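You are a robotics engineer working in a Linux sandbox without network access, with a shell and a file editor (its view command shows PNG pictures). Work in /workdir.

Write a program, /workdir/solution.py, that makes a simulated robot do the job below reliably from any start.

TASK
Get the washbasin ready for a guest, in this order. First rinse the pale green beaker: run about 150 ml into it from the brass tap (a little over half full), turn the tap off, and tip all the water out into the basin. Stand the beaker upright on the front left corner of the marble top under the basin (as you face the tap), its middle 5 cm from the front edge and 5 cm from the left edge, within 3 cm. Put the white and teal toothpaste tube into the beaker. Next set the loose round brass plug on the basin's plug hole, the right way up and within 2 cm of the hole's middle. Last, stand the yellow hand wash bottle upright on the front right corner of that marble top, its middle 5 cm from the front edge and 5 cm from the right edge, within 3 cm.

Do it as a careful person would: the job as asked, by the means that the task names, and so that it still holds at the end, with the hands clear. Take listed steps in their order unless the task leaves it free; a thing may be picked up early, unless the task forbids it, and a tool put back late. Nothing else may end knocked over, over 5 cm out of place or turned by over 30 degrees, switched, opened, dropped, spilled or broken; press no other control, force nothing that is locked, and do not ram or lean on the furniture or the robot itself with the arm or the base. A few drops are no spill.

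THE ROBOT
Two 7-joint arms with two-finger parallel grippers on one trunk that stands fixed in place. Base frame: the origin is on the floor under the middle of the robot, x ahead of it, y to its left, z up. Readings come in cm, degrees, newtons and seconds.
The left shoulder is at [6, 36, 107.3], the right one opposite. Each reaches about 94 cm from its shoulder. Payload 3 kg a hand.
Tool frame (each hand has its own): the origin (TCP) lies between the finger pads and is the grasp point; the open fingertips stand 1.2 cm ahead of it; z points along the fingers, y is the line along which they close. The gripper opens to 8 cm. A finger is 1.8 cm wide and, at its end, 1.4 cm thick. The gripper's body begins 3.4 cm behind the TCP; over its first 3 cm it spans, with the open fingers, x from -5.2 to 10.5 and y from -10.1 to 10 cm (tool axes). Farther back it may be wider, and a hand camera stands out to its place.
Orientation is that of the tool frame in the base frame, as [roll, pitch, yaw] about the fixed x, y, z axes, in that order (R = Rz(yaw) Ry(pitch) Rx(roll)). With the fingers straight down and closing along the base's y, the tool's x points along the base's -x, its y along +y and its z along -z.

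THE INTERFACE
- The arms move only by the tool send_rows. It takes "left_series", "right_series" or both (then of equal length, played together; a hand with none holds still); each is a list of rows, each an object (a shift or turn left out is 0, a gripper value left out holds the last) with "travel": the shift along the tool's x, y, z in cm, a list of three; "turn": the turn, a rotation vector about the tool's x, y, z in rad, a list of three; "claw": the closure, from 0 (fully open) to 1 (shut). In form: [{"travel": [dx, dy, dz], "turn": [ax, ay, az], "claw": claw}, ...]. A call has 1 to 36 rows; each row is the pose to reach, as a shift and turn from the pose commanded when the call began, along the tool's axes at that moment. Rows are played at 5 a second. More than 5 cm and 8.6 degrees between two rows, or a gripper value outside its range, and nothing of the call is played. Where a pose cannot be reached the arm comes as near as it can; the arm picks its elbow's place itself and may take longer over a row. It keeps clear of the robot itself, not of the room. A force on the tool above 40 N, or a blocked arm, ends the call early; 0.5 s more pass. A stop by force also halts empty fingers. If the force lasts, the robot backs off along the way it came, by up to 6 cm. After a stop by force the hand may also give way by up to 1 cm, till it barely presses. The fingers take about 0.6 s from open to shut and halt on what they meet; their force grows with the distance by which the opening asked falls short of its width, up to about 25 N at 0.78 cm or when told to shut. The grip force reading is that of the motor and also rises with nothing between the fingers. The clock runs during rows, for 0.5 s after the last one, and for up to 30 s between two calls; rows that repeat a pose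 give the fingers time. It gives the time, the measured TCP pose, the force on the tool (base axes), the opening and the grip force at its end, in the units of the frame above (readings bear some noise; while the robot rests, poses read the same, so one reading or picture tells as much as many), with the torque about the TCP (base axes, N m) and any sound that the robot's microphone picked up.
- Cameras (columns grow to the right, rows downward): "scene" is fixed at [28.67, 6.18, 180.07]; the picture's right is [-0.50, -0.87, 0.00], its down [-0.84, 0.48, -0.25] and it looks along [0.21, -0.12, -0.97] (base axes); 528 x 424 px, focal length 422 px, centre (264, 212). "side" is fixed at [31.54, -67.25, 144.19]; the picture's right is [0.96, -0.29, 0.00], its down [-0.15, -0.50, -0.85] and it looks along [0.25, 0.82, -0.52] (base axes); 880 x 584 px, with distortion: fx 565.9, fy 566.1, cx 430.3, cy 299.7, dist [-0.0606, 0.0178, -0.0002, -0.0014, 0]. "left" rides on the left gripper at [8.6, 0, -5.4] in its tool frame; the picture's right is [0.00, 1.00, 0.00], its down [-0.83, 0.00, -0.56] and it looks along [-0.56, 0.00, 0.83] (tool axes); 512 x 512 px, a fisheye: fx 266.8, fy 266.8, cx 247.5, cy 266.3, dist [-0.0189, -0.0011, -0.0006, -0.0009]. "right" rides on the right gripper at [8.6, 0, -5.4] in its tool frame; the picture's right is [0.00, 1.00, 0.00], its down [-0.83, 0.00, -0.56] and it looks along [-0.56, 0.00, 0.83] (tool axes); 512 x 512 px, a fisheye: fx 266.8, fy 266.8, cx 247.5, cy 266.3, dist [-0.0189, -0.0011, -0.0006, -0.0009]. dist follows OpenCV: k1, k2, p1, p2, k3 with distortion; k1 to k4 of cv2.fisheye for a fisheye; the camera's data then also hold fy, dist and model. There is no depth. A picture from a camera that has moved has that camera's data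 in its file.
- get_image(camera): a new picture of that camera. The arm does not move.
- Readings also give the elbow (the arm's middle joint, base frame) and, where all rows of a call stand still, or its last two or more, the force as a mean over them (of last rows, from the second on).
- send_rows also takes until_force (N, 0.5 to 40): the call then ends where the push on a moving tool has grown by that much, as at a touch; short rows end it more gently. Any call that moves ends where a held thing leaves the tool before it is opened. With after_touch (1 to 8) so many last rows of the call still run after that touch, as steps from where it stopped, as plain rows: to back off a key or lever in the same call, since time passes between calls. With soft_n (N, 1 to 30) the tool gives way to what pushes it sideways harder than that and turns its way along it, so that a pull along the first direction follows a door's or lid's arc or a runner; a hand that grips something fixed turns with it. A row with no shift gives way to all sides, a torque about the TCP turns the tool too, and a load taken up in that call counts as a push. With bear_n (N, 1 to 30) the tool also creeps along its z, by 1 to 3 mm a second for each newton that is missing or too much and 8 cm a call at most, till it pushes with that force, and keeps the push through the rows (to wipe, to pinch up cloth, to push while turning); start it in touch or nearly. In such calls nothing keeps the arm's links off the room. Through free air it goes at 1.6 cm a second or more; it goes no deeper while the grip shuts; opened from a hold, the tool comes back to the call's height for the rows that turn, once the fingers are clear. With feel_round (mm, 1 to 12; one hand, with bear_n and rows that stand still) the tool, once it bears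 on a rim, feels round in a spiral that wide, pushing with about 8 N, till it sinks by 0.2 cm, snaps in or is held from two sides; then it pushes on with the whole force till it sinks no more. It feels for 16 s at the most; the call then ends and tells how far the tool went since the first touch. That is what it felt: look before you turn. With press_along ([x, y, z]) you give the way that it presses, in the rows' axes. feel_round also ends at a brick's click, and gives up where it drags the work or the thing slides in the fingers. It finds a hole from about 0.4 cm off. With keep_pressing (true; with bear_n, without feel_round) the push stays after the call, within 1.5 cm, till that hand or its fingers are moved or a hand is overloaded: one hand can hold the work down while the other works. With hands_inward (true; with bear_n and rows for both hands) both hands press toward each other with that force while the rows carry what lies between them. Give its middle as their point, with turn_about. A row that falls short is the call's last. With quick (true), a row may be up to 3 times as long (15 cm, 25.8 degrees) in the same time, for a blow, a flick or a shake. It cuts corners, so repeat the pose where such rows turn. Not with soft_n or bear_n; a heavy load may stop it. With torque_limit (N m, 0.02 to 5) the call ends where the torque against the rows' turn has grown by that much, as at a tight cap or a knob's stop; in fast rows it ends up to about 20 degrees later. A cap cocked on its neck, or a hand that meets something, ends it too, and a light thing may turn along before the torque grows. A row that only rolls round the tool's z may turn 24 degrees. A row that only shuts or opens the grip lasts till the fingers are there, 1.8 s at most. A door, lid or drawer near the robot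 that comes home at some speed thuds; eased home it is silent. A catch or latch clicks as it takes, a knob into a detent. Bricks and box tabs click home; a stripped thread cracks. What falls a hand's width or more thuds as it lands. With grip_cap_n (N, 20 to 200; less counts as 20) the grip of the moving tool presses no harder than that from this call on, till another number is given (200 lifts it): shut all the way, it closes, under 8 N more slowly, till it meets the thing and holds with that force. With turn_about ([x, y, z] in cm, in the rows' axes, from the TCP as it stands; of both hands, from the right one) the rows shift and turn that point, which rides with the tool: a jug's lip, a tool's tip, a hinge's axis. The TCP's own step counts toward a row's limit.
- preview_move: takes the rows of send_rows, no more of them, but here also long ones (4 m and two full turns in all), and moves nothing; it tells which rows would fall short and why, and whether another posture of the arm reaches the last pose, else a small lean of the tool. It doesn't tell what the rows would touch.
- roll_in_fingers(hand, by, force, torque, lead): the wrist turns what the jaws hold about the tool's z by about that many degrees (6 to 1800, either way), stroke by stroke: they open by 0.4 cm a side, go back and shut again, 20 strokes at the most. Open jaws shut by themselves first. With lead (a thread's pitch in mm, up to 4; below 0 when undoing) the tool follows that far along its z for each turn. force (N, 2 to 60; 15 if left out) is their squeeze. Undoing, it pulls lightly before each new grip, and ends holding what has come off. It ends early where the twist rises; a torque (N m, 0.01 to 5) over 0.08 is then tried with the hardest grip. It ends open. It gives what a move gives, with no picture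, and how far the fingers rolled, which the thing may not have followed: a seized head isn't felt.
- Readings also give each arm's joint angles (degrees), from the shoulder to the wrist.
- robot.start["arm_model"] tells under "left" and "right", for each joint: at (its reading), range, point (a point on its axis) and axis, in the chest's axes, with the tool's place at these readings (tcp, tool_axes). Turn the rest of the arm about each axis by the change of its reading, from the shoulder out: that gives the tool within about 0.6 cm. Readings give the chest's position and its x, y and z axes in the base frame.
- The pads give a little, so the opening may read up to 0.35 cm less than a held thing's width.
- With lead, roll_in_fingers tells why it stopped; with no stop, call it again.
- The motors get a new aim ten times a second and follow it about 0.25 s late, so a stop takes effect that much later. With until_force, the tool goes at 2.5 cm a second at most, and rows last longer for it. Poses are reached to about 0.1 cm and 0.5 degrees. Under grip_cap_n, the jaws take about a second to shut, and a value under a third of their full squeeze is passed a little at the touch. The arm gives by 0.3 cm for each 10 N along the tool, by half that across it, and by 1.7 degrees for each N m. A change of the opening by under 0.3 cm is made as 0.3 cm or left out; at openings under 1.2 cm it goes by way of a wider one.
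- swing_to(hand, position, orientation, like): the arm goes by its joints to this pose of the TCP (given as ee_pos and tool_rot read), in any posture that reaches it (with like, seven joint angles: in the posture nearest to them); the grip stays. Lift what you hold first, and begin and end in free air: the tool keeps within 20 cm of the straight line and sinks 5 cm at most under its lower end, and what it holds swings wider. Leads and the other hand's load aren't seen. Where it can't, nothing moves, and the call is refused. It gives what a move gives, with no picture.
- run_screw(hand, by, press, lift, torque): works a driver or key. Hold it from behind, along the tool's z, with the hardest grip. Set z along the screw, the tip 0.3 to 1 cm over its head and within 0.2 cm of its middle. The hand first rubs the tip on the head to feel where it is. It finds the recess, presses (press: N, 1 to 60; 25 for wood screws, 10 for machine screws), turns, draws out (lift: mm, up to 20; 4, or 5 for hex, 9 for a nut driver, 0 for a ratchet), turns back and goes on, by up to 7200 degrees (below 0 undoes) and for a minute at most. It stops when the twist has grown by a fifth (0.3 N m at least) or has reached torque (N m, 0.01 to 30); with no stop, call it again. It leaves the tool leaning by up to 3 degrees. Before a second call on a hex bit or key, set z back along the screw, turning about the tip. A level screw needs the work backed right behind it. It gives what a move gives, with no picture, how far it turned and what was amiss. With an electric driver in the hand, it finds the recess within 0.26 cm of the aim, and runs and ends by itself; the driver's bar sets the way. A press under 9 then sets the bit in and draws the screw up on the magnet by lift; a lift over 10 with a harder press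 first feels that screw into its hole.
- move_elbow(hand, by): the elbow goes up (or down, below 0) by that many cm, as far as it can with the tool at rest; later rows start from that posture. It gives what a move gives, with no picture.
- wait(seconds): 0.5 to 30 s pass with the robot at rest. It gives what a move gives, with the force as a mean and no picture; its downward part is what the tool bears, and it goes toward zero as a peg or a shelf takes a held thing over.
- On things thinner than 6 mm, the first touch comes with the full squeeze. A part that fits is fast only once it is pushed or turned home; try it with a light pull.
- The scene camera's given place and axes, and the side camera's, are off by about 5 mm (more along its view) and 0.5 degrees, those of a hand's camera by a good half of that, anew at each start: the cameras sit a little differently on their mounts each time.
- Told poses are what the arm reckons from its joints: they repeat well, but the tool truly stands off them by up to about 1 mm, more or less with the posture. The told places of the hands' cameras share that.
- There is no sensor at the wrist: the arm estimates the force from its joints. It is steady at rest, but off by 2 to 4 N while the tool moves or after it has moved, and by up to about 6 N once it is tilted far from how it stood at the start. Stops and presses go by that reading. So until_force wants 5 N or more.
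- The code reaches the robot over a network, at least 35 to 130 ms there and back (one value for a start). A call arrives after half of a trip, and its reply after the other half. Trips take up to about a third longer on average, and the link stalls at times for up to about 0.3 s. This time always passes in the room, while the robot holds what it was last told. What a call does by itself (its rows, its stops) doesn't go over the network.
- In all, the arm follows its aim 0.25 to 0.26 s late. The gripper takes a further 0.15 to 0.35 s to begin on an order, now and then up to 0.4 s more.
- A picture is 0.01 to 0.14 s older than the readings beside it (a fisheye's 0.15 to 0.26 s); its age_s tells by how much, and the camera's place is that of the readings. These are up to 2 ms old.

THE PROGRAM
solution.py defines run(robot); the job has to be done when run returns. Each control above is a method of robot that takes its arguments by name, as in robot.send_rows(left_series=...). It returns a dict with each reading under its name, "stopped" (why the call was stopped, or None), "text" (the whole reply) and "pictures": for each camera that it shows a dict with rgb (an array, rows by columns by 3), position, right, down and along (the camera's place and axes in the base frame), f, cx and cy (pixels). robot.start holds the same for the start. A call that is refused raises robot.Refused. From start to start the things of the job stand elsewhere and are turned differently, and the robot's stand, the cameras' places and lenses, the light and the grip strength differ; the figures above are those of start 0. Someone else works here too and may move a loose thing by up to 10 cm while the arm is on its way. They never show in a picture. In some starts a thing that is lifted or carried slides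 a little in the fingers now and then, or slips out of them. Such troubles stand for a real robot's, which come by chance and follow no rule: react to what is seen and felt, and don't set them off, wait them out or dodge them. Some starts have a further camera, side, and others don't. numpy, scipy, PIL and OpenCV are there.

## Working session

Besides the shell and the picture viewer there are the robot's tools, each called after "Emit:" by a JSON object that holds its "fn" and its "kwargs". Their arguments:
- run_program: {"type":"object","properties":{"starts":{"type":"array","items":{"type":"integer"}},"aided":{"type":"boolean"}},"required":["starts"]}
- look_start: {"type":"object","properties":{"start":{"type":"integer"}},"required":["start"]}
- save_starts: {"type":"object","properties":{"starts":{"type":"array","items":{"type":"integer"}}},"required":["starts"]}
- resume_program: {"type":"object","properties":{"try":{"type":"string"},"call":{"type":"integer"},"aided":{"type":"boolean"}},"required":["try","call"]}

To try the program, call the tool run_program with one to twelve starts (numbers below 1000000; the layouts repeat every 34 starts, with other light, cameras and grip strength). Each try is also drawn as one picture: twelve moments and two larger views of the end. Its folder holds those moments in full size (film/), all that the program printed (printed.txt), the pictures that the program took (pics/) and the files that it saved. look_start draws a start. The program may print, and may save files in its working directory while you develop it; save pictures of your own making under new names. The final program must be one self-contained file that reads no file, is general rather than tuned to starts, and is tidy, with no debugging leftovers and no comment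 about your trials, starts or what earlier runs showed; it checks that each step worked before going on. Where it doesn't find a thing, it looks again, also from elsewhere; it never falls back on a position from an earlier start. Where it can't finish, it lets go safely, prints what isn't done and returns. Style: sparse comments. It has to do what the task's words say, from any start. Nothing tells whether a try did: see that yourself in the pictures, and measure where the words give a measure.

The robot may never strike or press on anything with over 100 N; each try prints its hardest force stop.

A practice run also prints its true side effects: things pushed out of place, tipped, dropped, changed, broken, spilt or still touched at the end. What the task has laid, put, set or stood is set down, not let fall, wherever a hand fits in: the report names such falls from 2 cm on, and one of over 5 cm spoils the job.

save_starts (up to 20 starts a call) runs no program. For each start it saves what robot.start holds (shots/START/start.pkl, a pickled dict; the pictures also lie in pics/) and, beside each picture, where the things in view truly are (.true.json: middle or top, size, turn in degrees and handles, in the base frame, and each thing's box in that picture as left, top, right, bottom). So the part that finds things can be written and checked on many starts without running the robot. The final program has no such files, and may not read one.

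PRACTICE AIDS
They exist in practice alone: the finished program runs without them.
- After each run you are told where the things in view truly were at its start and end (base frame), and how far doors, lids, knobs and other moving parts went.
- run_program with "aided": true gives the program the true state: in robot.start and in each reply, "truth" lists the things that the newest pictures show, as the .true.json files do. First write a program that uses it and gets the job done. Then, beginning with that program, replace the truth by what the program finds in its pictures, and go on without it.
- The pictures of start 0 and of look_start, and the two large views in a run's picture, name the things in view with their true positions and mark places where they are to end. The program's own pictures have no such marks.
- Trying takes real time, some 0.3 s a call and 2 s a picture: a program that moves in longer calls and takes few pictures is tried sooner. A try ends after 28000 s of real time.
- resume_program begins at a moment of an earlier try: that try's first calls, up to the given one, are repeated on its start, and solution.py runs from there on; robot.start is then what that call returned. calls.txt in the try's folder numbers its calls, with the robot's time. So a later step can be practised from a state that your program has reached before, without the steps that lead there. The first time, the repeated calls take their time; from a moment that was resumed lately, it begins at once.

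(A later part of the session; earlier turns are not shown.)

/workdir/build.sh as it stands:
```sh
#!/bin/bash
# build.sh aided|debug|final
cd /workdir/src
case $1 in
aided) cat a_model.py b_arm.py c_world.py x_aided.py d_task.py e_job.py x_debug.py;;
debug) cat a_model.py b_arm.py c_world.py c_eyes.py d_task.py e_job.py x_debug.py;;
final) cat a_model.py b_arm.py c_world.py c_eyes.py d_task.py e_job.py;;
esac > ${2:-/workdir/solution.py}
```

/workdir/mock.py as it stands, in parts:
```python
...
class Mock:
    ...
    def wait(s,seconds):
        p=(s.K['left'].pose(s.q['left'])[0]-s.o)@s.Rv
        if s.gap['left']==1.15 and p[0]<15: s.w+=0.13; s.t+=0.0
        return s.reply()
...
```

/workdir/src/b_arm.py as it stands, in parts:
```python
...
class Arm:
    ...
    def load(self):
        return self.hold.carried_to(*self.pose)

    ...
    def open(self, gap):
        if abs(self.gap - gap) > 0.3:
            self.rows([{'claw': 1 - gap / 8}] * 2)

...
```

Emit:
{"fn": "run_program", "kwargs": {"starts": [264,265,266,267,268,269,270,271,272,273,274,278]}}

```text
start 264: the program ran to its end; ended at 460 s after 209 calls; force stops 0; side effects: none; picture: runs/041_start264/film.png
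truly, at the start (base frame, cm): rinsing beaker middle [27.4, 11.0, 81.0], turned 129.0 degrees; basin middle [53.7, 10.5, 83.9], turned 45.0 degrees; vanity top middle [53.5, 9.5, 76.0], turned 45.0 degrees; toothpaste tube middle [56.7, -14.9, 84.8], turned 132.0 degrees; basin plug middle [63.6, -8.5, 78.1], turned 45.0 degrees; plug hole top [53.7, 10.5, 78.7], turned 45.0 degrees; hand wash bottle middle [73.2, 2.5, 85.0], turned 38.0 degrees; temperature knob middle [59.9, 27.7, 112.2], turned to 0.0 degrees (shut -45.0, open 45.0); tap lever middle [59.2, 27.1, 107.1], turned to 0.0 degrees (shut 0.0, open 48.0); bottle cap middle [73.2, 2.5, 93.0], turned 38.0 degrees
truly, at the end (base frame, cm): rinsing beaker middle [29.5, 11.8, 81.0], turned 114.0 degrees; basin middle [53.7, 10.5, 83.9], turned 45.0 degrees; vanity top middle [53.5, 9.5, 76.0], turned 45.0 degrees; toothpaste tube middle [29.5, 11.8, 85.3], turned 130.0 degrees; basin plug middle [53.8, 10.4, 80.2], turned 32.0 degrees; plug hole top [53.7, 10.5, 78.7], turned 45.0 degrees; hand wash bottle middle [55.7, -14.1, 85.0], turned 38.0 degrees; temperature knob middle [59.9, 27.7, 112.2], turned to 0.9 degrees (shut -45.0, open 45.0); tap lever middle [59.1, 27.1, 107.1], turned to -0.0 degrees (shut 0.0, open 48.0)
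truly, parts that move: temperature knob turns from -45 (shut) to 45 (open) degrees: 0 at the start, -0.3 to 0.9 on the way, 0.9 at the end; tap lever turns from 0 (shut) to 48 (open) degrees: 0 at the start, 0 to 9.9 on the way, -0 at the end; vanity drawer slides from 0 (shut) to 300 (open) mm: 0 at the start, 0 to 0 on the way, 0 at the end

start 265: the program ran to its end; ended at 473 s after 206 calls; force stops 0; side effects: none; picture: runs/041_start265/film.png
truly, at the start (base frame, cm): rinsing beaker middle [52.7, 20.7, 81.0], turned 103.0 degrees; basin middle [70.4, 4.4, 83.9], turned 0.0 degrees; vanity top middle [69.6, 3.9, 76.0], turned 0.0 degrees; toothpaste tube middle [54.0, -15.0, 84.8], turned 0.0 degrees; basin plug middle [64.0, -16.0, 78.1], turned 0.0 degrees; plug hole top [70.4, 4.4, 78.7], turned 0.0 degrees; hand wash bottle middle [73.6, -15.7, 85.0], turned -85.0 degrees; bottle cap middle [73.6, -15.7, 93.0], turned -85.0 degrees; temperature knob middle [87.0, 12.3, 112.2], turned to 0.0 degrees (shut -45.0, open 45.0); tap lever middle [86.0, 12.3, 107.1], turned to 0.0 degrees (shut 0.0, open 48.0)
truly, at the end (base frame, cm): rinsing beaker middle [54.3, 22.1, 81.0], turned 70.0 degrees; basin middle [70.4, 4.4, 83.9], turned 0.0 degrees; vanity top middle [69.6, 3.9, 76.0], turned 0.0 degrees; toothpaste tube middle [54.3, 22.2, 85.3], turned 17.0 degrees; basin plug middle [70.4, 4.5, 80.2], turned 0.0 degrees; plug hole top [70.4, 4.4, 78.7], turned 0.0 degrees; hand wash bottle middle [54.4, -14.6, 85.0], turned -85.0 degrees; bottle cap middle [54.4, -14.6, 93.0], turned -85.0 degrees
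truly, parts that move: temperature knob turns from -45 (shut) to 45 (open) degrees: 0 at the start, 0 to 1.5 on the way, 1.5 at the end; tap lever turns from 0 (shut) to 48 (open) degrees: 0 at the start, 0 to 10.1 on the way, 0 at the end; vanity drawer slides from 0 (shut) to 300 (open) mm: 0 at the start, 0 to 0 on the way, 0 at the end
Trouble: the right arm stopped: stopped in row 7 (right hand): the held thing left the tool; the commanded pose is now the measured one
the tube is not in the fingers

start 266: the program ran to its end; ended at 429 s after 194 calls; force stops 0; side effects: none; picture: runs/041_start266/film.png
truly, at the start (base frame, cm): rinsing beaker middle [36.6, 21.3, 81.0], turned 123.0 degrees; basin middle [60.8, 17.5, 83.9], turned 45.0 degrees; vanity top middle [60.6, 16.6, 76.0], turned 45.0 degrees; toothpaste tube middle [62.9, -7.8, 84.8], turned 45.0 degrees; basin plug middle [71.6, 0.2, 78.1], turned -48.0 degrees; plug hole top [60.8, 17.5, 78.7], turned 45.0 degrees; hand wash bottle middle [78.1, 5.9, 85.0], turned 138.0 degrees; temperature knob middle [66.9, 34.8, 112.2], turned to 0.0 degrees (shut -45.0, open 45.0); tap lever middle [66.3, 34.1, 107.1], turned to 0.0 degrees (shut 0.0, open 48.0); bottle cap middle [78.1, 5.9, 93.0], turned 138.0 degrees
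truly, at the end (base frame, cm): rinsing beaker middle [36.8, 18.8, 81.0], turned 109.0 degrees; basin middle [60.8, 17.5, 83.9], turned 45.0 degrees; vanity top middle [60.6, 16.6, 76.0], turned 45.0 degrees; toothpaste tube middle [36.7, 18.9, 85.3], turned 44.0 degrees; basin plug middle [60.8, 17.6, 80.2], turned -77.0 degrees; plug hole top [60.8, 17.5, 78.7], turned 45.0 degrees; hand wash bottle middle [62.7, -7.2, 85.0], turned 138.0 degrees; temperature knob middle [66.9, 34.8, 112.2], turned to 0.3 degrees (shut -45.0, open 45.0); tap lever middle [66.2, 34.2, 107.1], turned to -0.0 degrees (shut 0.0, open 48.0)
truly, parts that move: temperature knob turns from -45 (shut) to 45 (open) degrees: 0 at the start, -0.6 to 0.3 on the way, 0.3 at the end; tap lever turns from 0 (shut) to 48 (open) degrees: 0 at the start, 0 to 9.8 on the way, -0 at the end; vanity drawer slides from 0 (shut) to 300 (open) mm: 0 at the start, 0 to 0 on the way, 0 at the end

start 267: the program ran to its end; ended at 494 s after 229 calls; force stops 0; side effects: none; picture: runs/041_start267/film.png
truly, at the start (base frame, cm): rinsing beaker middle [40.0, 23.4, 81.0], turned -117.0 degrees; basin middle [55.4, 4.4, 83.9], turned 0.0 degrees; vanity top middle [54.6, 3.9, 76.0], turned 0.0 degrees; toothpaste tube middle [39.0, -15.0, 84.8], turned 0.0 degrees; basin plug middle [49.0, -16.0, 78.1], turned 0.0 degrees; plug hole top [55.4, 4.4, 78.7], turned 0.0 degrees; hand wash bottle middle [66.0, -16.2, 85.0], turned -94.0 degrees; temperature knob middle [72.0, 12.3, 112.2], turned to 0.0 degrees (shut -45.0, open 45.0); tap lever middle [71.0, 12.3, 107.1], turned to 0.0 degrees (shut 0.0, open 48.0); bottle cap middle [66.0, -16.2, 93.0], turned -94.0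 degrees
truly, at the end (base frame, cm): rinsing beaker middle [39.2, 22.2, 81.0], turned -117.0 degrees; basin middle [55.4, 4.4, 83.9], turned 0.0 degrees; vanity top middle [54.6, 3.9, 76.0], turned 0.0 degrees; toothpaste tube middle [39.3, 22.3, 85.3], turned 15.0 degrees; basin plug middle [55.4, 4.4, 80.2], turned -44.0 degrees; plug hole top [55.4, 4.4, 78.7], turned 0.0 degrees; hand wash bottle middle [39.4, -14.4, 85.0], turned -94.0 degrees; bottle cap middle [39.4, -14.4, 93.0], turned -94.0 degrees
truly, parts that move: temperature knob turns from -45 (shut) to 45 (open) degrees: 0 at the start, 0 to 1.5 on the way, 1.5 at the end; tap lever turns from 0 (shut) to 48 (open) degrees: 0 at the start, 0 to 9.7 on the way, -0 at the end; vanity drawer slides from 0 (shut) to 300 (open) mm: 0 at the start, 0 to 0 on the way, 0 at the end; soap pump slides from 0 (shut) to 13 (open) mm: -0 at the start, -0 to -0 on the way, -0 at the end

start 268: the program ran to its end; ended at 481 s after 212 calls; force stops 0; side effects: none; picture: runs/041_start268/film.png
truly, at the start (base frame, cm): rinsing beaker middle [39.8, 30.2, 81.0], turned 45.0 degrees; basin middle [60.8, 24.6, 83.9], turned 45.0 degrees; vanity top middle [60.6, 23.6, 76.0], turned 45.0 degrees; toothpaste tube middle [62.9, -0.7, 84.8], turned 45.0 degrees; basin plug middle [70.7, 5.6, 78.1], turned 45.0 degrees; plug hole top [60.8, 24.6, 78.7], turned 45.0 degrees; hand wash bottle middle [83.2, 20.8, 85.0], turned -39.0 degrees; temperature knob middle [66.9, 41.9, 112.2], turned to 0.0 degrees (shut -45.0, open 45.0); tap lever middle [66.3, 41.2, 107.1], turned to 0.0 degrees (shut 0.0, open 48.0)
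truly, at the end (base frame, cm): rinsing beaker middle [36.8, 25.9, 81.0], turned 48.0 degrees; basin middle [60.8, 24.6, 83.9], turned 45.0 degrees; vanity top middle [60.6, 23.6, 76.0], turned 45.0 degrees; toothpaste tube middle [36.8, 25.9, 85.3], turned 46.0 degrees; basin plug middle [60.8, 24.6, 80.2], turned 45.0 degrees; plug hole top [60.8, 24.6, 78.7], turned 45.0 degrees; hand wash bottle middle [62.6, -0.3, 85.0], turned -84.0 degrees; temperature knob middle [66.9, 41.9, 112.2], turned to 0.7 degrees (shut -45.0, open 45.0); tap lever middle [66.2, 41.3, 107.1], turned to -0.0 degrees (shut 0.0, open 48.0)
truly, parts that move: temperature knob turns from -45 (shut) to 45 (open) degrees: 0 at the start, -0.2 to 0.7 on the way, 0.7 at the end; tap lever turns from 0 (shut) to 48 (open) degrees: 0 at the start, 0 to 9.5 on the way, -0 at the end; vanity drawer slides from 0 (shut) to 300 (open) mm: 0 at the start, 0 to 0 on the way, 0 at the end

start 269: the program ran to its end; ended at 439 s after 204 calls; force stops 1, the hardest at 40 N; side effects: none; picture: runs/041_start269/film.png
truly, at the start (base frame, cm): rinsing beaker middle [59.5, 23.2, 81.0], turned 0.0 degrees; basin middle [70.4, 4.4, 83.9], turned 0.0 degrees; vanity top middle [69.6, 3.9, 76.0], turned 0.0 degrees; toothpaste tube middle [54.0, -15.0, 84.8], turned 0.0 degrees; basin plug middle [51.6, -7.4, 78.1], turned 4.0 degrees; plug hole top [70.4, 4.4, 78.7], turned 0.0 degrees; hand wash bottle middle [83.3, -16.2, 85.0], turned 178.0 degrees; temperature knob middle [87.0, 12.3, 112.2], turned to 0.0 degrees (shut -45.0, open 45.0); tap lever middle [86.0, 12.3, 107.1], turned to 0.0 degrees (shut 0.0, open 48.0); bottle cap middle [83.3, -16.2, 93.0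], turned 178.0 degrees
truly, at the end (base frame, cm): rinsing beaker middle [54.2, 22.0, 81.0], turned 19.0 degrees; basin middle [70.4, 4.4, 83.9], turned 0.0 degrees; vanity top middle [69.6, 3.9, 76.0], turned 0.0 degrees; toothpaste tube middle [54.2, 21.9, 85.3], turned 0.0 degrees; basin plug middle [70.4, 4.4, 80.2], turned 4.0 degrees; plug hole top [70.4, 4.4, 78.7], turned 0.0 degrees; hand wash bottle middle [54.2, -14.3, 85.0], turned -167.0 degrees; bottle cap middle [54.2, -14.3, 93.0], turned -167.0 degrees
truly, parts that move: temperature knob turns from -45 (shut) to 45 (open) degrees: 0 at the start, 0 to 4.6 on the way, 4.6 at the end; tap lever turns from 0 (shut) to 48 (open) degrees: 0 at the start, 0 to 9.7 on the way, 0.5 at the end; vanity drawer slides from 0 (shut) to 300 (open) mm: 0 at the start, 0 to 0 on the way, 0 at the end

start 270: the program ran to its end; ended at 452 s after 200 calls; force stops 0; side effects: none; picture: runs/041_start270/film.png
truly, at the start (base frame, cm): rinsing beaker middle [54.8, 22.1, 81.0], turned 160.0 degrees; basin middle [70.4, 4.4, 83.9], turned 0.0 degrees; vanity top middle [69.6, 3.9, 76.0], turned 0.0 degrees; toothpaste tube middle [54.0, -15.0, 84.8], turned 0.0 degrees; basin plug middle [62.2, -15.1, 78.1], turned -4.0 degrees; plug hole top [70.4, 4.4, 78.7], turned 0.0 degrees; hand wash bottle middle [78.2, -15.8, 85.0], turned -93.0 degrees; temperature knob middle [87.0, 12.3, 112.2], turned to 0.0 degrees (shut -45.0, open 45.0); tap lever middle [86.0, 12.3, 107.1], turned to 0.0 degrees (shut 0.0, open 48.0); bottle cap middle [78.2, -15.8, 93.0], turned -93.0 degrees
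truly, at the end (base frame, cm): rinsing beaker middle [54.3, 21.9, 81.0], turned 145.0 degrees; basin middle [70.4, 4.4, 83.9], turned 0.0 degrees; vanity top middle [69.6, 3.9, 76.0], turned 0.0 degrees; toothpaste tube middle [54.3, 21.8, 85.3], turned -1.0 degrees; basin plug middle [70.4, 4.4, 80.2], turned -20.0 degrees; plug hole top [70.4, 4.4, 78.7], turned 0.0 degrees; hand wash bottle middle [54.2, -14.7, 85.0], turned -93.0 degrees; bottle cap middle [54.2, -14.7, 93.0], turned -93.0 degrees
truly, parts that move: temperature knob turns from -45 (shut) to 45 (open) degrees: 0 at the start, 0 to 1.5 on the way, 1.5 at the end; tap lever turns from 0 (shut) to 48 (open) degrees: 0 at the start, 0 to 9.6 on the way, -0 at the end; vanity drawer slides from 0 (shut) to 300 (open) mm: 0 at the start, 0 to 0 on the way, 0 at the end

start 271: the program ran to its end; ended at 566 s after 262 calls; force stops 0; side effects: none; picture: runs/041_start271/film.png
truly, at the start (base frame, cm): rinsing beaker middle [33.4, 25.3, 81.0], turned 54.0 degrees; basin middle [53.7, 17.5, 83.9], turned 45.0 degrees; vanity top middle [53.5, 16.6, 76.0], turned 45.0 degrees; toothpaste tube middle [55.9, -7.8, 84.8], turned 45.0 degrees; basin plug middle [65.7, 0.5, 78.1], turned -128.0 degrees; plug hole top [53.7, 17.5, 78.7], turned 45.0 degrees; hand wash bottle middle [76.2, 13.8, 85.0], turned -39.0 degrees; temperature knob middle [59.9, 34.8, 112.2], turned to 0.0 degrees (shut -45.0, open 45.0); tap lever middle [59.2, 34.1, 107.1], turned to 0.0 degrees (shut 0.0, open 48.0); bottle cap middle [76.2, 13.8, 93.0], turned -39.0 degrees
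truly, at the end (base frame, cm): rinsing beaker middle [29.8, 18.7, 81.0], turned 54.0 degrees; basin middle [53.7, 17.5, 83.9], turned 45.0 degrees; vanity top middle [53.5, 16.6, 76.0], turned 45.0 degrees; toothpaste tube middle [29.8, 18.5, 85.3], turned 104.0 degrees; basin plug middle [53.8, 17.6, 80.2], turned -126.0 degrees; plug hole top [53.7, 17.5, 78.7], turned 45.0 degrees; hand wash bottle middle [55.7, -7.2, 85.0], turned -39.0 degrees; temperature knob middle [59.9, 34.8, 112.2], turned to 0.8 degrees (shut -45.0, open 45.0); tap lever middle [59.1, 34.2, 107.1], turned to 0.0 degrees (shut 0.0, open 48.0)
truly, parts that move: temperature knob turns from -45 (shut) to 45 (open) degrees: 0 at the start, -0.1 to 0.8 on the way, 0.8 at the end; tap lever turns from 0 (shut) to 48 (open) degrees: 0 at the start, 0 to 9.6 on the way, 0 at the end; vanity drawer slides from 0 (shut) to 300 (open) mm: 0 at the start, 0 to 0 on the way, 0 at the end
Trouble: the plug is not where it was

start 272: the program ran to its end; ended at 519 s after 235 calls; force stops 0; side effects: none; picture: runs/041_start272/film.png
truly, at the start (base frame, cm): rinsing beaker middle [47.5, 13.0, 81.0], turned -178.0 degrees; basin middle [65.4, -0.6, 83.9], turned 0.0 degrees; vanity top middle [64.6, -1.1, 76.0], turned 0.0 degrees; toothpaste tube middle [49.0, -20.0, 84.8], turned 0.0 degrees; basin plug middle [59.0, -21.0, 78.1], turned 0.0 degrees; plug hole top [65.4, -0.6, 78.7], turned 0.0 degrees; hand wash bottle middle [78.6, -19.1, 85.0], turned -84.0 degrees; temperature knob middle [82.0, 7.3, 112.2], turned to 0.0 degrees (shut -45.0, open 45.0); tap lever middle [81.0, 7.3, 107.1], turned to 0.0 degrees (shut 0.0, open 48.0); bottle cap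 middle [78.6, -19.1, 93.0], turned -84.0 degrees
truly, at the end (base frame, cm): rinsing beaker middle [49.2, 17.2, 81.0], turned -174.0 degrees; basin middle [65.4, -0.6, 83.9], turned 0.0 degrees; vanity top middle [64.6, -1.1, 76.0], turned 0.0 degrees; toothpaste tube middle [49.1, 17.3, 85.3], turned 17.0 degrees; basin plug middle [65.4, -0.6, 80.2], turned -12.0 degrees; plug hole top [65.4, -0.6, 78.7], turned 0.0 degrees; hand wash bottle middle [49.4, -19.4, 85.0], turned -84.0 degrees
truly, parts that move: temperature knob turns from -45 (shut) to 45 (open) degrees: 0 at the start, -0.2 to 0.9 on the way, 0.9 at the end; tap lever turns from 0 (shut) to 48 (open) degrees: 0 at the start, 0 to 9.8 on the way, -0 at the end; vanity drawer slides from 0 (shut) to 300 (open) mm: 0 at the start, 0 to 0 on the way, 0 at the end
Trouble: the right arm stopped: stopped in row 8 (right hand): the held thing left the tool; the commanded pose is now the measured one
the tube is not in the fingers
Trouble: the right arm stopped: stopped in row 9 (right hand): the held thing left the tool; the commanded pose is now the measured one
the tube is not in the fingers

start 273: the program ran to its end; ended at 601 s after 265 calls; force stops 0; side effects: none; picture: runs/041_start273/film.png
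truly, at the start (base frame, cm): rinsing beaker middle [49.5, 23.2, 81.0], turned 0.0 degrees; basin middle [60.4, 4.4, 83.9], turned 0.0 degrees; vanity top middle [59.6, 3.9, 76.0], turned 0.0 degrees; toothpaste tube middle [44.0, -15.0, 84.8], turned 0.0 degrees; basin plug middle [54.0, -16.0, 78.1], turned 0.0 degrees; plug hole top [60.4, 4.4, 78.7], turned 0.0 degrees; hand wash bottle middle [73.6, -14.1, 85.0], turned -84.0 degrees; temperature knob middle [77.0, 12.3, 112.2], turned to 0.0 degrees (shut -45.0, open 45.0); tap lever middle [76.0, 12.3, 107.1], turned to 0.0 degrees (shut 0.0, open 48.0); bottle cap middle [73.6, -14.1, 93.0], turned -84.0 degrees
truly, at the end (base frame, cm): rinsing beaker middle [44.3, 22.2, 81.0], turned 4.0 degrees; basin middle [60.4, 4.4, 83.9], turned 0.0 degrees; vanity top middle [59.6, 3.9, 76.0], turned 0.0 degrees; toothpaste tube middle [44.3, 22.0, 85.3], turned 0.0 degrees; basin plug middle [60.4, 4.4, 80.2], turned -30.0 degrees; plug hole top [60.4, 4.4, 78.7], turned 0.0 degrees; hand wash bottle middle [44.1, -14.6, 85.0], turned -85.0 degrees
truly, parts that move: temperature knob turns from -45 (shut) to 45 (open) degrees: 0 at the start, -0.6 to 0.8 on the way, 0.8 at the end; tap lever turns from 0 (shut) to 48 (open) degrees: 0 at the start, 0 to 10.1 on the way, -0 at the end; vanity drawer slides from 0 (shut) to 300 (open) mm: 0 at the start, 0 to 0 on the way, 0 at the end
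Trouble: the beaker is not where it was

start 274: the program ran to its end; ended at 455 s after 209 calls; force stops 0; side effects: none; picture: runs/041_start274/film.png
truly, at the start (base frame, cm): rinsing beaker middle [30.5, 14.3, 81.0], turned -133.0 degrees; basin middle [53.7, 10.5, 83.9], turned 45.0 degrees; vanity top middle [53.5, 9.5, 76.0], turned 45.0 degrees; toothpaste tube middle [55.9, -14.9, 84.8], turned 45.0 degrees; basin plug middle [63.6, -8.5, 78.1], turned 45.0 degrees; plug hole top [53.7, 10.5, 78.7], turned 45.0 degrees; hand wash bottle middle [76.2, 6.7, 85.0], turned -39.0 degrees; temperature knob middle [59.9, 27.7, 112.2], turned to 0.0 degrees (shut -45.0, open 45.0); tap lever middle [59.2, 27.1, 107.1], turned to 0.0 degrees (shut 0.0, open 48.0); bottle cap middle [76.2, 6.7, 93.0], turned -39.0 degrees
truly, at the end (base frame, cm): rinsing beaker middle [29.9, 11.7, 81.0], turned -148.0 degrees; basin middle [53.7, 10.5, 83.9], turned 45.0 degrees; vanity top middle [53.5, 9.5, 76.0], turned 45.0 degrees; toothpaste tube middle [30.0, 11.6, 85.3], turned 45.0 degrees; basin plug middle [53.7, 10.4, 80.2], turned 43.0 degrees; plug hole top [53.7, 10.5, 78.7], turned 45.0 degrees; hand wash bottle middle [55.8, -14.4, 85.0], turned -39.0 degrees; temperature knob middle [59.9, 27.7, 112.2], turned to 0.7 degrees (shut -45.0, open 45.0); tap lever middle [59.1, 27.1, 107.1], turned to -0.0 degrees (shut 0.0, open 48.0)
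truly, parts that move: temperature knob turns from -45 (shut) to 45 (open) degrees: 0 at the start, -0.1 to 0.8 on the way, 0.7 at the end; tap lever turns from 0 (shut) to 48 (open) degrees: 0 at the start, 0 to 9.6 on the way, -0 at the end; vanity drawer slides from 0 (shut) to 300 (open) mm: 0 at the start, 0 to 0 on the way, 0 at the end

start 278: the program ran to its end; ended at 498 s after 229 calls; force stops 0; side effects: none; picture: runs/041_start278/film.png
truly, at the start (base frame, cm): rinsing beaker middle [31.0, 13.8, 81.0], turned 51.0 degrees; basin middle [53.7, 10.5, 83.9], turned 45.0 degrees; vanity top middle [53.5, 9.5, 76.0], turned 45.0 degrees; toothpaste tube middle [55.9, -14.9, 84.8], turned 45.0 degrees; basin plug middle [63.6, -8.5, 78.1], turned 45.0 degrees; plug hole top [53.7, 10.5, 78.7], turned 45.0 degrees; hand wash bottle middle [76.2, 6.7, 85.0], turned -39.0 degrees; temperature knob middle [59.9, 27.7, 112.2], turned to 0.0 degrees (shut -45.0, open 45.0); tap lever middle [59.2, 27.1, 107.1], turned to 0.0 degrees (shut 0.0, open 48.0)
truly, at the end (base frame, cm): rinsing beaker middle [29.8, 11.5, 81.0], turned 36.0 degrees; basin middle [53.7, 10.5, 83.9], turned 45.0 degrees; vanity top middle [53.5, 9.5, 76.0], turned 45.0 degrees; toothpaste tube middle [29.8, 11.4, 85.3], turned 60.0 degrees; basin plug middle [53.7, 10.5, 80.2], turned 46.0 degrees; plug hole top [53.7, 10.5, 78.7], turned 45.0 degrees; hand wash bottle middle [55.8, -14.4, 85.0], turned -39.0 degrees; temperature knob middle [59.9, 27.7, 112.2], turned to 0.7 degrees (shut -45.0, open 45.0); tap lever middle [59.1, 27.1, 107.1], turned to -0.0 degrees (shut 0.0, open 48.0)
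truly, parts that move: temperature knob turns from -45 (shut) to 45 (open) degrees: 0 at the start, -0.4 to 0.7 on the way, 0.7 at the end; tap lever turns from 0 (shut) to 48 (open) degrees: 0 at the start, 0 to 10 on the way, -0 at the end; vanity drawer slides from 0 (shut) to 300 (open) mm: 0 at the start, 0 to 0 on the way, 0 at the end
Trouble: the right arm stopped: stopped in row 5 (right hand): the held thing left the tool; the commanded pose is now the measured one
the plug is not in the fingers
```

```bash
cd /workdir && cat runs/041_start269/printed.txt; sed -n 45,95p runs/041_start269/calls.txt | tr '\n' ';'; ls runs/041_start269/pics/*left.png | xargs -n1 basename | tr '\n' ' '; grep -n "def lever_grasps" -B22 -A22 src/d_task.py; grep -n "    def rows" -A48 src/b_arm.py; ./build.sh debug
```

```text
45 126.2 s send_rows;46 126.6 s get_image;47 128.7 s send_rows;48 130.2 s swing_to;49 131.6 s swing_to;50 133.1 s swing_to;51 134.6 s swing_to;52 136.0 s swing_to;53 136.3 s get_image;54 138.2 s send_rows;55 140.2 s send_rows;56 142.6 s send_rows;57 144.1 s send_rows;58 145.2 s wait;59 146.2 s wait;60 147.3 s wait;61 148.3 s wait;62 149.4 s wait;63 150.4 s wait;64 151.5 s wait;65 152.5 s wait;66 153.6 s wait;67 156.6 s send_rows;68 157.7 s wait;69 158.7 s wait;70 159.8 s wait;71 160.8 s wait;72 162.0 s send_rows;73 163.2 s send_rows;74 164.5 s send_rows;75 166.0 s send_rows;76 168.0 s send_rows;77 169.4 s swing_to;78 170.8 s swing_to;79 172.2 s swing_to;80 173.8 s swing_to;81 175.2 s swing_to;82 179.9 s send_rows;83 182.5 s send_rows;84 186.0 s send_rows;85 189.0 s send_rows;86 191.9 s send_rows;87 195.3 s send_rows;88 198.8 s wait;89 200.8 s send_rows;90 202.7 s send_rows;91 204.7 s send_rows;92 206.6 s send_rows;93 208.9 s send_rows;94 209.3 s get_image;95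 212.5 s send_rows;000_left.png 027_left.png 066_left.png 221_left.png 225_left.png 197-            awry = (1 - share) * np.degrees(np.linalg.norm(np.cross(*axes)))
198-            if awry < 8:
199-                poses = [holding(before.hold, f, aligning(*axes, share) @ R) for f in feet]
200-                yield carried(before, poses, awry / 2, path.target)
201-    return stage
202-
203-
204-def letting_go(before):
205-    """Stage: draw the open hand back from what it has set down; turned, its camera sees the flat tube's face."""
206-    p, R = before.poses[-1]
207-    name = before.hold.name
208-    backs = [-5.5 * R[:, 2]] if name != 'beaker' else [6 * unit(Z - pointing(R)), 6 * Z]
209-    for back in backs:
210-        for turn in (-45, 45) if name == 'tube' else (0,):
211-            yield Path([(p + back, R), (p + 2 * back, rotd(Z, turn) @ R)], OPENING[name], target=name)
212-
213-
214-def on_lever(angle, p, R):
215-    turn = rotd(Y, angle)
216-    return LEVER_PIVOT + turn @ (p - LEVER_PIVOT), turn @ R
217-
218-
219:def lever_grasps(_):
220-    """Stage: pinch the lever's end from the left and pull it."""
221-    p = LEVER_PIVOT - 6.7 * Z
222-    for head in (-20, -28, -36):
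223-        for tilt in (68, 75, 82):
224-            R = tool_axes(head, tilt)
225-            poses = [(p - 8 * R[:, 2], R), (p - 3 * R[:, 2], R), (p, R), on_lever(16, p, R)]
226-            yield Path(poses, 3.5, target='lever')
309:    def rows(self, rows, **options):
310-        return self.world.call('send_rows', **{f'{self.name}_series': rows}, **options)
311-
312-    def move(self, p, R, speed=12.0, spin=25.0, start=None, **options):
313-        """Move the tool straight to a pose, easing in and out; returns why it stopped early, if it did."""
314-        p0, R0 = start or self.pose
315-        shift, turn = R0.T @ (p - p0), rotvec(R0.T @ R)
316-        count = int(5 * max(np.linalg.norm(shift) / speed, np.degrees(np.linalg.norm(turn)) / spin)) + 1
317-        if count > 33:
318-            halfway = p0 + R0 @ shift / 2, R0 @ Rotation.from_rotvec(turn / 2).as_matrix()
319-            return self.move(*halfway, speed, spin, start, **options) or self.move(p, R, speed, spin, **options)
320-        pace = np.convolve(np.ones(count), np.ones(1 if 'until_force' in options else 3))
321-        rows = [{'travel': (t * shift).tolist(), 'turn': (t * turn).tolist()} for t in np.cumsum(pace) / pace.sum()]
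322-        stopped = self.rows(rows, **options)['stopped']
323-        if not stopped and np.linalg.norm(self.pose[0] - p) > 1.2:
324-            return 'fell short'
325-        return stopped
326-
327-    def follow(self, poses, **options):
328-        for p, R in poses:
329-            if np.linalg.norm(p - self.pose[0]) < 0.15 and np.abs(R - self.pose[1]).max() < 0.01:
330-                continue
331-            stopped = self.move(p, R, **options)
332-            if stopped:
333-                raise Halted(f'the {self.name} arm stopped: {stopped}')
334-
335-    def open(self, gap):
336-        if abs(self.gap - gap) > 0.3:
337-            self.rows([{'claw': 1 - gap / 8}] * 2)
338-
339-    def shut(self, width, force=200):
340-        """Close the fingers on a thing of a known width, meeting it slowly."""
341-        gaps = np.arange(self.gap - 0.45, width - 0.4, -0.45)
342-        self.rows([{'claw': 1 - gap / 8} for gap in gaps] + [{'claw': 1}] * 3, grip_cap_n=force)
```

Emit:
{"fn": "run_program", "kwargs": {"starts": [269], "aided": true}}

```text
start 269: the program ran to its end; ended at 604 s after 307 calls; force stops 0; side effects: basin plug tipped; basin plug was dropped, not set down; basin plug was let fall 9 cm into its place; picture: runs/042_start269/film.png
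truly, at the start (base frame, cm): rinsing beaker middle [59.5, 23.2, 81.0], turned 0.0 degrees; basin middle [70.4, 4.4, 83.9], turned 0.0 degrees; vanity top middle [69.6, 3.9, 76.0], turned 0.0 degrees; toothpaste tube middle [54.0, -15.0, 84.8], turned 0.0 degrees; basin plug middle [51.6, -7.4, 78.1], turned 4.0 degrees; plug hole top [70.4, 4.4, 78.7], turned 0.0 degrees; hand wash bottle middle [83.3, -16.2, 85.0], turned 178.0 degrees; temperature knob middle [87.0, 12.3, 112.2], turned to 0.0 degrees (shut -45.0, open 45.0); tap lever middle [86.0, 12.3, 107.1], turned to 0.0 degrees (shut 0.0, open 48.0); bottle cap middle [83.3, -16.2, 93.0], turned 178.0 degrees
truly, at the end (base frame, cm): rinsing beaker middle [53.8, 21.5, 81.0], turned 23.0 degrees; basin middle [70.4, 4.4, 83.9], turned 0.0 degrees; vanity top middle [69.6, 3.9, 76.0], turned 0.0 degrees; toothpaste tube middle [53.7, 21.4, 85.3], turned 0.0 degrees; basin plug middle [58.1, -13.9, 78.2], turned 77.0 degrees; plug hole top [70.4, 4.4, 78.7], turned 0.0 degrees; hand wash bottle middle [83.3, -16.2, 85.0], turned 178.0 degrees
truly, parts that move: temperature knob turns from -45 (shut) to 45 (open) degrees: 0 at the start, -0.8 to 0.9 on the way, 0.9 at the end; tap lever turns from 0 (shut) to 48 (open) degrees: 0 at the start, 0 to 9.6 on the way, 0 at the end; vanity drawer slides from 0 (shut) to 300 (open) mm: 0 at the start, 0 to 0 on the way, 0 at the end
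right: row 14: held thing left tool; commanded p | plug is not in fingers | not found: plug | Not done: set plug on plug hole | Not done: stand bottle on right corner
```

```bash
cd /workdir && cp bak/final4.py solution.py; L=runs/042_start269/log.txt; grep -nE "fill|lever" $L | cut -c1-190; echo; n=$(grep -n "held thing left" $L | head -1 | cut -d: -f1); sed -n "$((n-12)),$((n+8))p" $L | cut -c1-200; grep "any plug" $L | tail -n +2 | head -4 | cut -c1-150; ls runs/042_start269/pics/*.png | xargs -n1 basename | sed -n 28,42p | tr '\n' ' '
```

```text
57:#47 125.7 open<fill<_fill l [-36.   48.  120.9] q [-29 -35  -1 130   0  95   0] F [-0.2, -0.4, -0.2] gap 3.46 0.1    
58:#48 127.1 travel<fill<_fill l [-21.2  39.3 121.3] q [-22 -23   2 123  25  81 -28] F [-0.1, 1.3, 1.1] gap 3.46 0.0 dq 0.4   
59:#49 129.3 travel<fill<_fill l [ -9.1  30.9 122.7] q [-15 -11   3 118  50  67 -56] F [-0.3, 1.1, 0.0] gap 3.46 0.0 dq 0.8   
60:#50 130.7 travel<fill<_fill l [  0.4  24.1 122.2] q [ -9   1   6 111  76  53 -84] F [-1.5, 2.3, 1.4] gap 3.46 0.2 dq 0.5   
61:#51 132.1 travel<fill<_fill l [  7.1  18.4 117. ] q [  -4   13   11  105  101   38 -112] F [-1.4, 2.5, 2.0] gap 3.46 0.0 dq 1.7   
62:#52 133.5 travel<fill<_fill l [  9.3  12.5 106.7] q [   3   25   12   99  127   25 -140] F [-0.8, 2.9, 2.3] gap 3.46 0.1 dq 0.7   
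63:   lever [ 0.15 -0.12 -0.18]
64:#54 136.5 fill<_fill<rinse l [ 13.5   9.4 105.5] q [   7   34   12   86  123   21 -137] F [-1.5, 2.4, 1.2] gap 3.46 0.1    
65:#55 138.4 fill<_fill<rinse l [ 15.7   7.8 104.5] q [   9   40   11   78  121   18 -135] F [-0.7, 3.2, 1.5] gap 3.46 0.1    
66:#56 141.1 shut<fill<_fill l [ 15.7   7.8 104.5] q [   9   40   11   79  122   18 -135] F [-0.7, 3.3, 1.2] gap 1.15 19.4    
67:#57 142.7 fill<_fill<rinse l [ 14.6   7.7 104.6] q [   9   38   12   82   98   15 -106] F [4.6, 2.4, 1.3] gap 1.15 19.9    
68:#68 155.3 fill<_fill<rinse l [ 15.7   7.8 104.5] q [   8   40   11   79  129   22 -144] F [-19.1, 3.7, 1.5] gap 1.18 20.1    
69:#73 160.7 fill<_fill<rinse l [ 15.8   7.9 104.5] q [   8   40   12   79  124   20 -138] F [-8.4, 2.0, 1.4] gap 1.12 20.0    
70:#74 162.4 open<fill<_fill l [ 15.8   7.9 104.5] q [   8   40   12   79  124   20 -138] F [-1.3, 1.4, 1.5] gap 3.52 0.0    
71:#75 164.0 fill<_fill<rinse l [ 13.5   9.4 105.3] q [   7   34   12   86  125   20 -139] F [0.0, 1.7, 2.6] gap 3.52 0.1    
72:#76 165.9 fill<_fill<rinse l [  9.5  12.4 106.6] q [   4   25   12   98  127   25 -140] F [0.2, 1.7, 1.6] gap 3.52 0.1    
73:#77 168.1 travel<park<fill l [  7.3  18.5 117. ] q [  -4   13   10  105  102   39 -112] F [0.5, 1.8, 1.5] gap 3.52 0.0 dq 0.9   
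74:#78 169.5 travel<park<fill l [  0.6  24.  122.1] q [ -8   1   6 111  76  53 -84] F [0.9, 2.1, 0.8] gap 3.52 0.0 dq 1.5   
75:#79 170.9 travel<park<fill l [ -9.   30.9 122.7] q [-13 -11   2 118  50  66 -56] F [1.3, 0.4, 0.4] gap 3.52 0.1 dq 3.3   
76:#80 172.3 travel<park<fill l [-21.2  39.4 121.3] q [-21 -23   1 124  25  80 -28] F [0.8, 0.0, 0.6] gap 3.52 0.1 dq 2.0   
77:#81 173.7 travel<park<fill l [-36.1  48.  121. ] q [-29 -35  -1 130   0  95   0] F [2.0, -0.5, -0.3] gap 3.52 0.1 dq 0.8   
78:   filled 149.03929375108257

   confirm plug ev0.55 s1.00 [-18.9 -11.7  76.6] lean 0 err [-0. -0.  0.] true tilt 0 | top ev0.55 s1.00 [-18.9 -11.7  76.6] pic 25
  plan right cost 5.16 t 2.4 [(47, 34, 0.0), (47, 34, 0.0), (47, 22, 1.2), (47, 22, 0.0)]
#141 322.3 pick<move_over_rim<set_plug r [-20.4 -13.4  82.8] q [  74   25  -37  135  122   19 -121] F [-0.3, -0.8, -1.5] gap 4.54 0.0    
   confirm plug ev0.54 s1.00 [-18.9 -11.7  76.6] lean 0 err [-0.  0.  0.] true tilt 0 | top ev0.54 s1.00 [-18.8 -11.7  76.6] pic 26
  plan right cost 5.12 t 2.4 [(47, 34, 0.0), (47, 34, 0.0), (47, 22, 1.2), (47, 22, 0.0)]
#143 328.0 pick<move_over_rim<set_plug r [-18.9 -11.7  79.5] q [  73   34  -36  129  126   22 -122] F [-1.3, -0.6, -1.2] gap 4.54 0.1    
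#144 330.7 shut<pick<move_over_rim r [-18.9 -11.7  79.6] q [  73   34  -36  129  126   22 -122] F [-0.9, -0.3, -0.3] gap 1.63 24.8    
   held plug [-18.9 -11.7  76.6] lean 0 err [-0.  0.  0.] true tilt 0 0.0 ev0.40 s0.87 ev0.45 s0.80 pic 27
  plan right cost 5.10 t 1.0 [(48, 34, 0.0), (48, 22, 1.2), (48, 22, 0.0)]
#146 333.9 convey<carry<move_over_rim r [-18.9 -11.7  81.1] q [  73   31  -36  130  123   21 -120] F [-0.8, 1.0, -1.6] gap 1.63 24.7    
#147 335.6 convey<carry<move_over_rim r [-16.7 -14.   81. ] q [  70   32  -37  130  120   24 -120] F [-0.7, 0.8, -3.3] gap 1.63 25.1    
#148 337.4 convey<carry<move_over_rim r [-14.4 -16.2  81.1] q [  67   33  -37  128  116   26 -118] F [-0.5, 0.8, -3.0] gap 1.63 24.7    
#149 340.6 convey<carry<move_over_rim r [-14.4 -16.2  91.2] q [ 70  16 -40 134  90  18 -98] F [-1.8, -1.7, 0.8] gap 0.0 17.6  stopped in row 14 (right hand): the held thing left the tool; the commande
Trouble: the right arm stopped: stopped in row 14 (right hand): the held thing left the tool; the commanded pose is now the measured one
the plug is not in the fingers
#150 342.1 open<recover r [-14.4 -16.2  91.1] q [ 70  16 -40 134  90  18 -98] F [-1.8, -1.6, 0.7] gap 4.54 0.1    
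#151 346.7 withdraw<recover r [-14.9 -16.7 101.1] q [ 71  -4 -43 142  41  13 -59] F [-1.5, -0.5, -2.0] gap 4.54 0.1    
  plan right cost 0.41 t 0.5 [(90, 20, 0.1)]
#152 348.4 travel<look_at<find_missing r [-16.6 -17.  103.8] q [ 67 -10 -43 139  26  31 -68] F [-0.7, -0.4, -2.6] gap 4.54 0.1 dq 4.4   
#153 349.5 travel<look_at<find_missing r [-18.9 -21.3 105.4] q [ 70 -17 -50 136   8  48 -75] F [-0.7, -0.1, -2.5] gap 4.54 0.0 dq 2.2   
   any plug 2 ev0.04 s0.08 [-17.2  19.5  76.6] lean 0 err [-4.9 37.7 -0.1] true tilt 134
   any plug 2 ev0.04 s0.08 [-17.2  19.5  76.6] lean 0 err [-4.9 37.7 -0.1] true tilt 134
   any plug 3 ev0.03 s0.25 [ 12.5 -20.4  76.6] lean 0 err [24.9 -2.1 -0.1] true tilt 134
   any plug 4 ev0.03 s0.08 [-16.1  19.5  76.6] lean 0 err [-3.8 37.7 -0.1] true tilt 134
   any plug 4 ev0.03 s0.09 [ 16.1 -10.8  76.6] lean 0 err [28.5  7.4 -0.1] true tilt 134
174_right.png 184_right.png 185_scene.png 191_right.png 192_scene.png 195_right.png 196_scene.png 201_right.png 202_scene.png 212_left.png 213_scene.png 221_right.png 222_scene.png 225_right.png 226_scene.png 
```

```bash
cd /workdir && cat > t45.py <<'E'
import pickle,glob,numpy as np
from scipy.stats import theilslopes
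np.set_printoptions(precision=1,suppress=True,linewidth=200)
S=[];F=[];W=[];RES=[]
for f in sorted(glob.glob('runs/0[1-4]*/xlog.pkl')):
    if f[5:8]<'015': continue
    L,_=pickle.load(open(f,'rb')); g=[]
    for i,(c,k,q,r) in enumerate(L):
        if c=='wait' and k['seconds']==0.5:
            if g and g[-1][-1]==i-1: g[-1].append(i)
            else: g.append([i])
    if len(g)<2: continue
    w=lambda G:np.array([(L[i][3]['time_s'],-L[i][3]['right_mean force'][2]*1000/9.81) for i in G])
    a,b=w(g[0]),w(g[1]); s=theilslopes(b[:,1],b[:,0])[0]; rate=theilslopes(a[:,1],a[:,0])[0]
    close=L[g[1][0]-1][3]; nxt=L[g[1][-1]+1]
    S.append(s); F.append(np.linalg.norm(close['left_contact_force'])); W.append(b[:,1]-b[:,1].mean()); RES.append((rate,np.linalg.norm(nxt[3]['left_contact_force'])))
    if s>2.2 or F[-1]>24 or close['stopped']: print(f[5:17],'slope %.1f'%s,b[:,1]-b[0,1],'F %.0f'%F[-1],close['stopped'],nxt[1].get('until_force'),nxt[3]['left_contact_force'],(nxt[3]['stopped'] or '')[:60])
S=np.array(S);W=np.array(W);RES=np.array(RES)
print(len(S),'slope mean %.2f sd %.2f'%(S.mean(),S.std()),'w mean',W.mean(0),'sd',W.std(0),'F',np.percentile(F,[0,10,50,90,100]),'rate',np.percentile(RES[:,0],[0,10,50,90,100]),'F after',np.percentile(RES[:,1],[0,10,50,90,100]))
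E
timeout 500 python3 t45.py
```

```text
031_start206 slope 2.3 [0.  3.1 6.1 6.1] F 13 None None [-1.7, -3.4, 1.7] 
93 slope mean 0.08 sd 0.86 w mean [-0.1 -0.1  0.1  0.1] sd [1.5 1.  1.  1.5] F [ 8.2 11.4 15.4 19.3 23.3] rate [11.2 12.1 13.2 14.1 15.3] F after [ 1.4  2.7  5.5  9.2 12.3]
```

```bash
cd /workdir && cat > solution.py <<'E'
def run(robot):
    def show(r):
        t = r.get('truth'); t = t['things'] if isinstance(t, dict) else t or []
        print(r['time_s'], r['stopped'], r['left_ee_pos'], r['left_tool_rot'], r['left_contact_force'], r['left_wrist_torque'], r['left_finger_gap'], r['left_joint angles'], r.get('right_mean force'))
    show(robot.start)
    print([x for x in robot.start['text'].split('\n') if x.split(':')[0] not in robot.start][:4])
    print([round(-robot.wait(seconds=1)['right_mean force'][2] * 102) for _ in range(10)])
E
echo ok
```

```text
ok
```

Emit:
{"fn": "resume_program", "kwargs": {"try": "041_start269", "call": 67}}

```text
start 269: the program ran to its end; ended at 172 s after 10 calls; force stops 0; side effects: tap lever is still touched; beaker is still touched; picture: runs/043_start269/film.png
truly, at the start (base frame, cm): rinsing beaker middle [59.5, 23.2, 81.0], turned 0.0 degrees; basin middle [70.4, 4.4, 83.9], turned 0.0 degrees; vanity top middle [69.6, 3.9, 76.0], turned 0.0 degrees; toothpaste tube middle [54.0, -15.0, 84.8], turned 0.0 degrees; basin plug middle [51.6, -7.4, 78.1], turned 4.0 degrees; plug hole top [70.4, 4.4, 78.7], turned 0.0 degrees; hand wash bottle middle [83.3, -16.2, 85.0], turned 178.0 degrees; temperature knob middle [87.0, 12.3, 112.2], turned to 0.0 degrees (shut -45.0, open 45.0); tap lever middle [86.0, 12.3, 107.1], turned to 0.0 degrees (shut 0.0, open 48.0); bottle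 cap middle [83.3, -16.2, 93.0], turned 178.0 degrees
truly, at the end (base frame, cm): rinsing beaker middle [72.8, 2.6, 98.0], turned 34.0 degrees; basin middle [70.4, 4.4, 83.9], turned 0.0 degrees; vanity top middle [69.6, 3.9, 76.0], turned 0.0 degrees; toothpaste tube middle [54.0, -15.0, 84.8], turned 0.0 degrees; basin plug middle [51.6, -7.4, 78.1], turned 4.0 degrees; plug hole top [70.4, 4.4, 78.7], turned 0.0 degrees; hand wash bottle middle [83.3, -16.2, 85.0], turned 178.0 degrees; tap lever middle [86.0, 12.4, 107.1], turned to -0.0 degrees (shut 0.0, open 48.0); temperature knob middle [87.0, 12.3, 112.2], turned to 1.5 degrees (shut -45.0, open 45.0); bottle cap middle [83.3, -16.2, 93.0], turned 178.0 degrees
truly, parts that move: temperature knob turns from -45 (shut) to 45 (open) degrees: 0 at the start, 0 to 1.5 on the way, 1.5 at the end; tap lever turns from 0 (shut) to 48 (open) degrees: 0 at the start, 0 to 9.7 on the way, -0 at the end; vanity drawer slides from 0 (shut) to 300 (open) mm: 0 at the start, 0 to 0 on the way, 0 at the end
156.6 None [86.29, 12.16, 104.59] [169.4, 78.2, 133.5] [-18.4, 3.6, 0.4] [-0.28, 0.07, 0.15] 1.15 [7.9, 39.9, 11.2, 78.9, 127.9, 21.8, -143.5] None
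[]
[360, 363, 369, 367, 362, 361, 364, 367, 366, 366]
```

Emit:
{"fn": "resume_program", "kwargs": {"try": "041_start269", "call": 72}}

```text
start 269: the program ran to its end; ended at 178 s after 10 calls; force stops 1, the hardest at 40 N; side effects: beaker is still touched; picture: runs/044_start269/film.png
truly, at the start (base frame, cm): rinsing beaker middle [59.5, 23.2, 81.0], turned 0.0 degrees; basin middle [70.4, 4.4, 83.9], turned 0.0 degrees; vanity top middle [69.6, 3.9, 76.0], turned 0.0 degrees; toothpaste tube middle [54.0, -15.0, 84.8], turned 0.0 degrees; basin plug middle [51.6, -7.4, 78.1], turned 4.0 degrees; plug hole top [70.4, 4.4, 78.7], turned 0.0 degrees; hand wash bottle middle [83.3, -16.2, 85.0], turned 178.0 degrees; temperature knob middle [87.0, 12.3, 112.2], turned to 0.0 degrees (shut -45.0, open 45.0); tap lever middle [86.0, 12.3, 107.1], turned to 0.0 degrees (shut 0.0, open 48.0); bottle cap middle [83.3, -16.2, 93.0], turned 178.0 degrees
truly, at the end (base frame, cm): rinsing beaker middle [72.8, 2.6, 98.0], turned 34.0 degrees; basin middle [70.4, 4.4, 83.9], turned 0.0 degrees; vanity top middle [69.6, 3.9, 76.0], turned 0.0 degrees; toothpaste tube middle [54.0, -15.0, 84.8], turned 0.0 degrees; basin plug middle [51.6, -7.4, 78.1], turned 4.0 degrees; plug hole top [70.4, 4.4, 78.7], turned 0.0 degrees; hand wash bottle middle [83.3, -16.2, 85.0], turned 178.0 degrees; tap lever middle [86.0, 12.7, 107.1], turned to 0.3 degrees (shut 0.0, open 48.0); temperature knob middle [87.0, 12.3, 112.2], turned to 4.5 degrees (shut -45.0, open 45.0); bottle cap middle [83.3, -16.2, 93.0], turned 178.0 degrees
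truly, parts that move: temperature knob turns from -45 (shut) to 45 (open) degrees: 0 at the start, 0 to 4.5 on the way, 4.5 at the end; tap lever turns from 0 (shut) to 48 (open) degrees: 0 at the start, 0 to 0.3 on the way, 0.3 at the end
162.0 stopped in row 3 (left hand): the force on the tool passed its limit at 40 N (the readings are from after the stop); the commanded pose is now the measured one [87.38, 12.22, 104.79] [150.6, 79.8, 115.9] [0.1, 1.9, 1.0] [0.26, -0.16, -0.11] 0.0 [8.7, 41.5, 9.8, 76.6, 132.9, 23.4, -150.0] None
[]
[562, 559, 560, 565, 565, 564, 564, 565, 568, 570]
```

Emit:
{"fn": "resume_program", "kwargs": {"try": "041_start269", "call": 75}}

```text
start 269: the program ran to its end; ended at 182 s after 10 calls; force stops 1, the hardest at 40 N; side effects: beaker is still touched; picture: runs/045_start269/film.png
truly, at the start (base frame, cm): rinsing beaker middle [59.5, 23.2, 81.0], turned 0.0 degrees; basin middle [70.4, 4.4, 83.9], turned 0.0 degrees; vanity top middle [69.6, 3.9, 76.0], turned 0.0 degrees; toothpaste tube middle [54.0, -15.0, 84.8], turned 0.0 degrees; basin plug middle [51.6, -7.4, 78.1], turned 4.0 degrees; plug hole top [70.4, 4.4, 78.7], turned 0.0 degrees; hand wash bottle middle [83.3, -16.2, 85.0], turned 178.0 degrees; temperature knob middle [87.0, 12.3, 112.2], turned to 0.0 degrees (shut -45.0, open 45.0); tap lever middle [86.0, 12.3, 107.1], turned to 0.0 degrees (shut 0.0, open 48.0); bottle cap middle [83.3, -16.2, 93.0], turned 178.0 degrees
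truly, at the end (base frame, cm): rinsing beaker middle [72.8, 2.6, 98.0], turned 34.0 degrees; basin middle [70.4, 4.4, 83.9], turned 0.0 degrees; vanity top middle [69.6, 3.9, 76.0], turned 0.0 degrees; toothpaste tube middle [54.0, -15.0, 84.8], turned 0.0 degrees; basin plug middle [51.6, -7.4, 78.1], turned 4.0 degrees; plug hole top [70.4, 4.4, 78.7], turned 0.0 degrees; hand wash bottle middle [83.3, -16.2, 85.0], turned 178.0 degrees; tap lever middle [86.0, 12.7, 107.1], turned to 0.5 degrees (shut 0.0, open 48.0); temperature knob middle [87.0, 12.3, 112.2], turned to 4.6 degrees (shut -45.0, open 45.0); bottle cap middle [83.3, -16.2, 93.0], turned 178.0 degrees
truly, parts that move: temperature knob turns from -45 (shut) to 45 (open) degrees: 0 at the start, 0 to 4.6 on the way, 4.6 at the end; tap lever turns from 0 (shut) to 48 (open) degrees: 0 at the start, 0 to 0.5 on the way, 0.5 at the end
166.0 None [83.92, 13.84, 105.28] [-179.6, 75.0, 144.3] [0.5, 1.7, 1.5] [0.17, 0.04, 0.15] 3.49 [6.2, 34.3, 12.0, 86.3, 123.7, 20.8, -137.6] None
[]
[494, 496, 495, 495, 496, 498, 501, 502, 504, 504]
```

```bash
cd /workdir && cp bak/final4.py solution.py
```

```text
(no output)
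```

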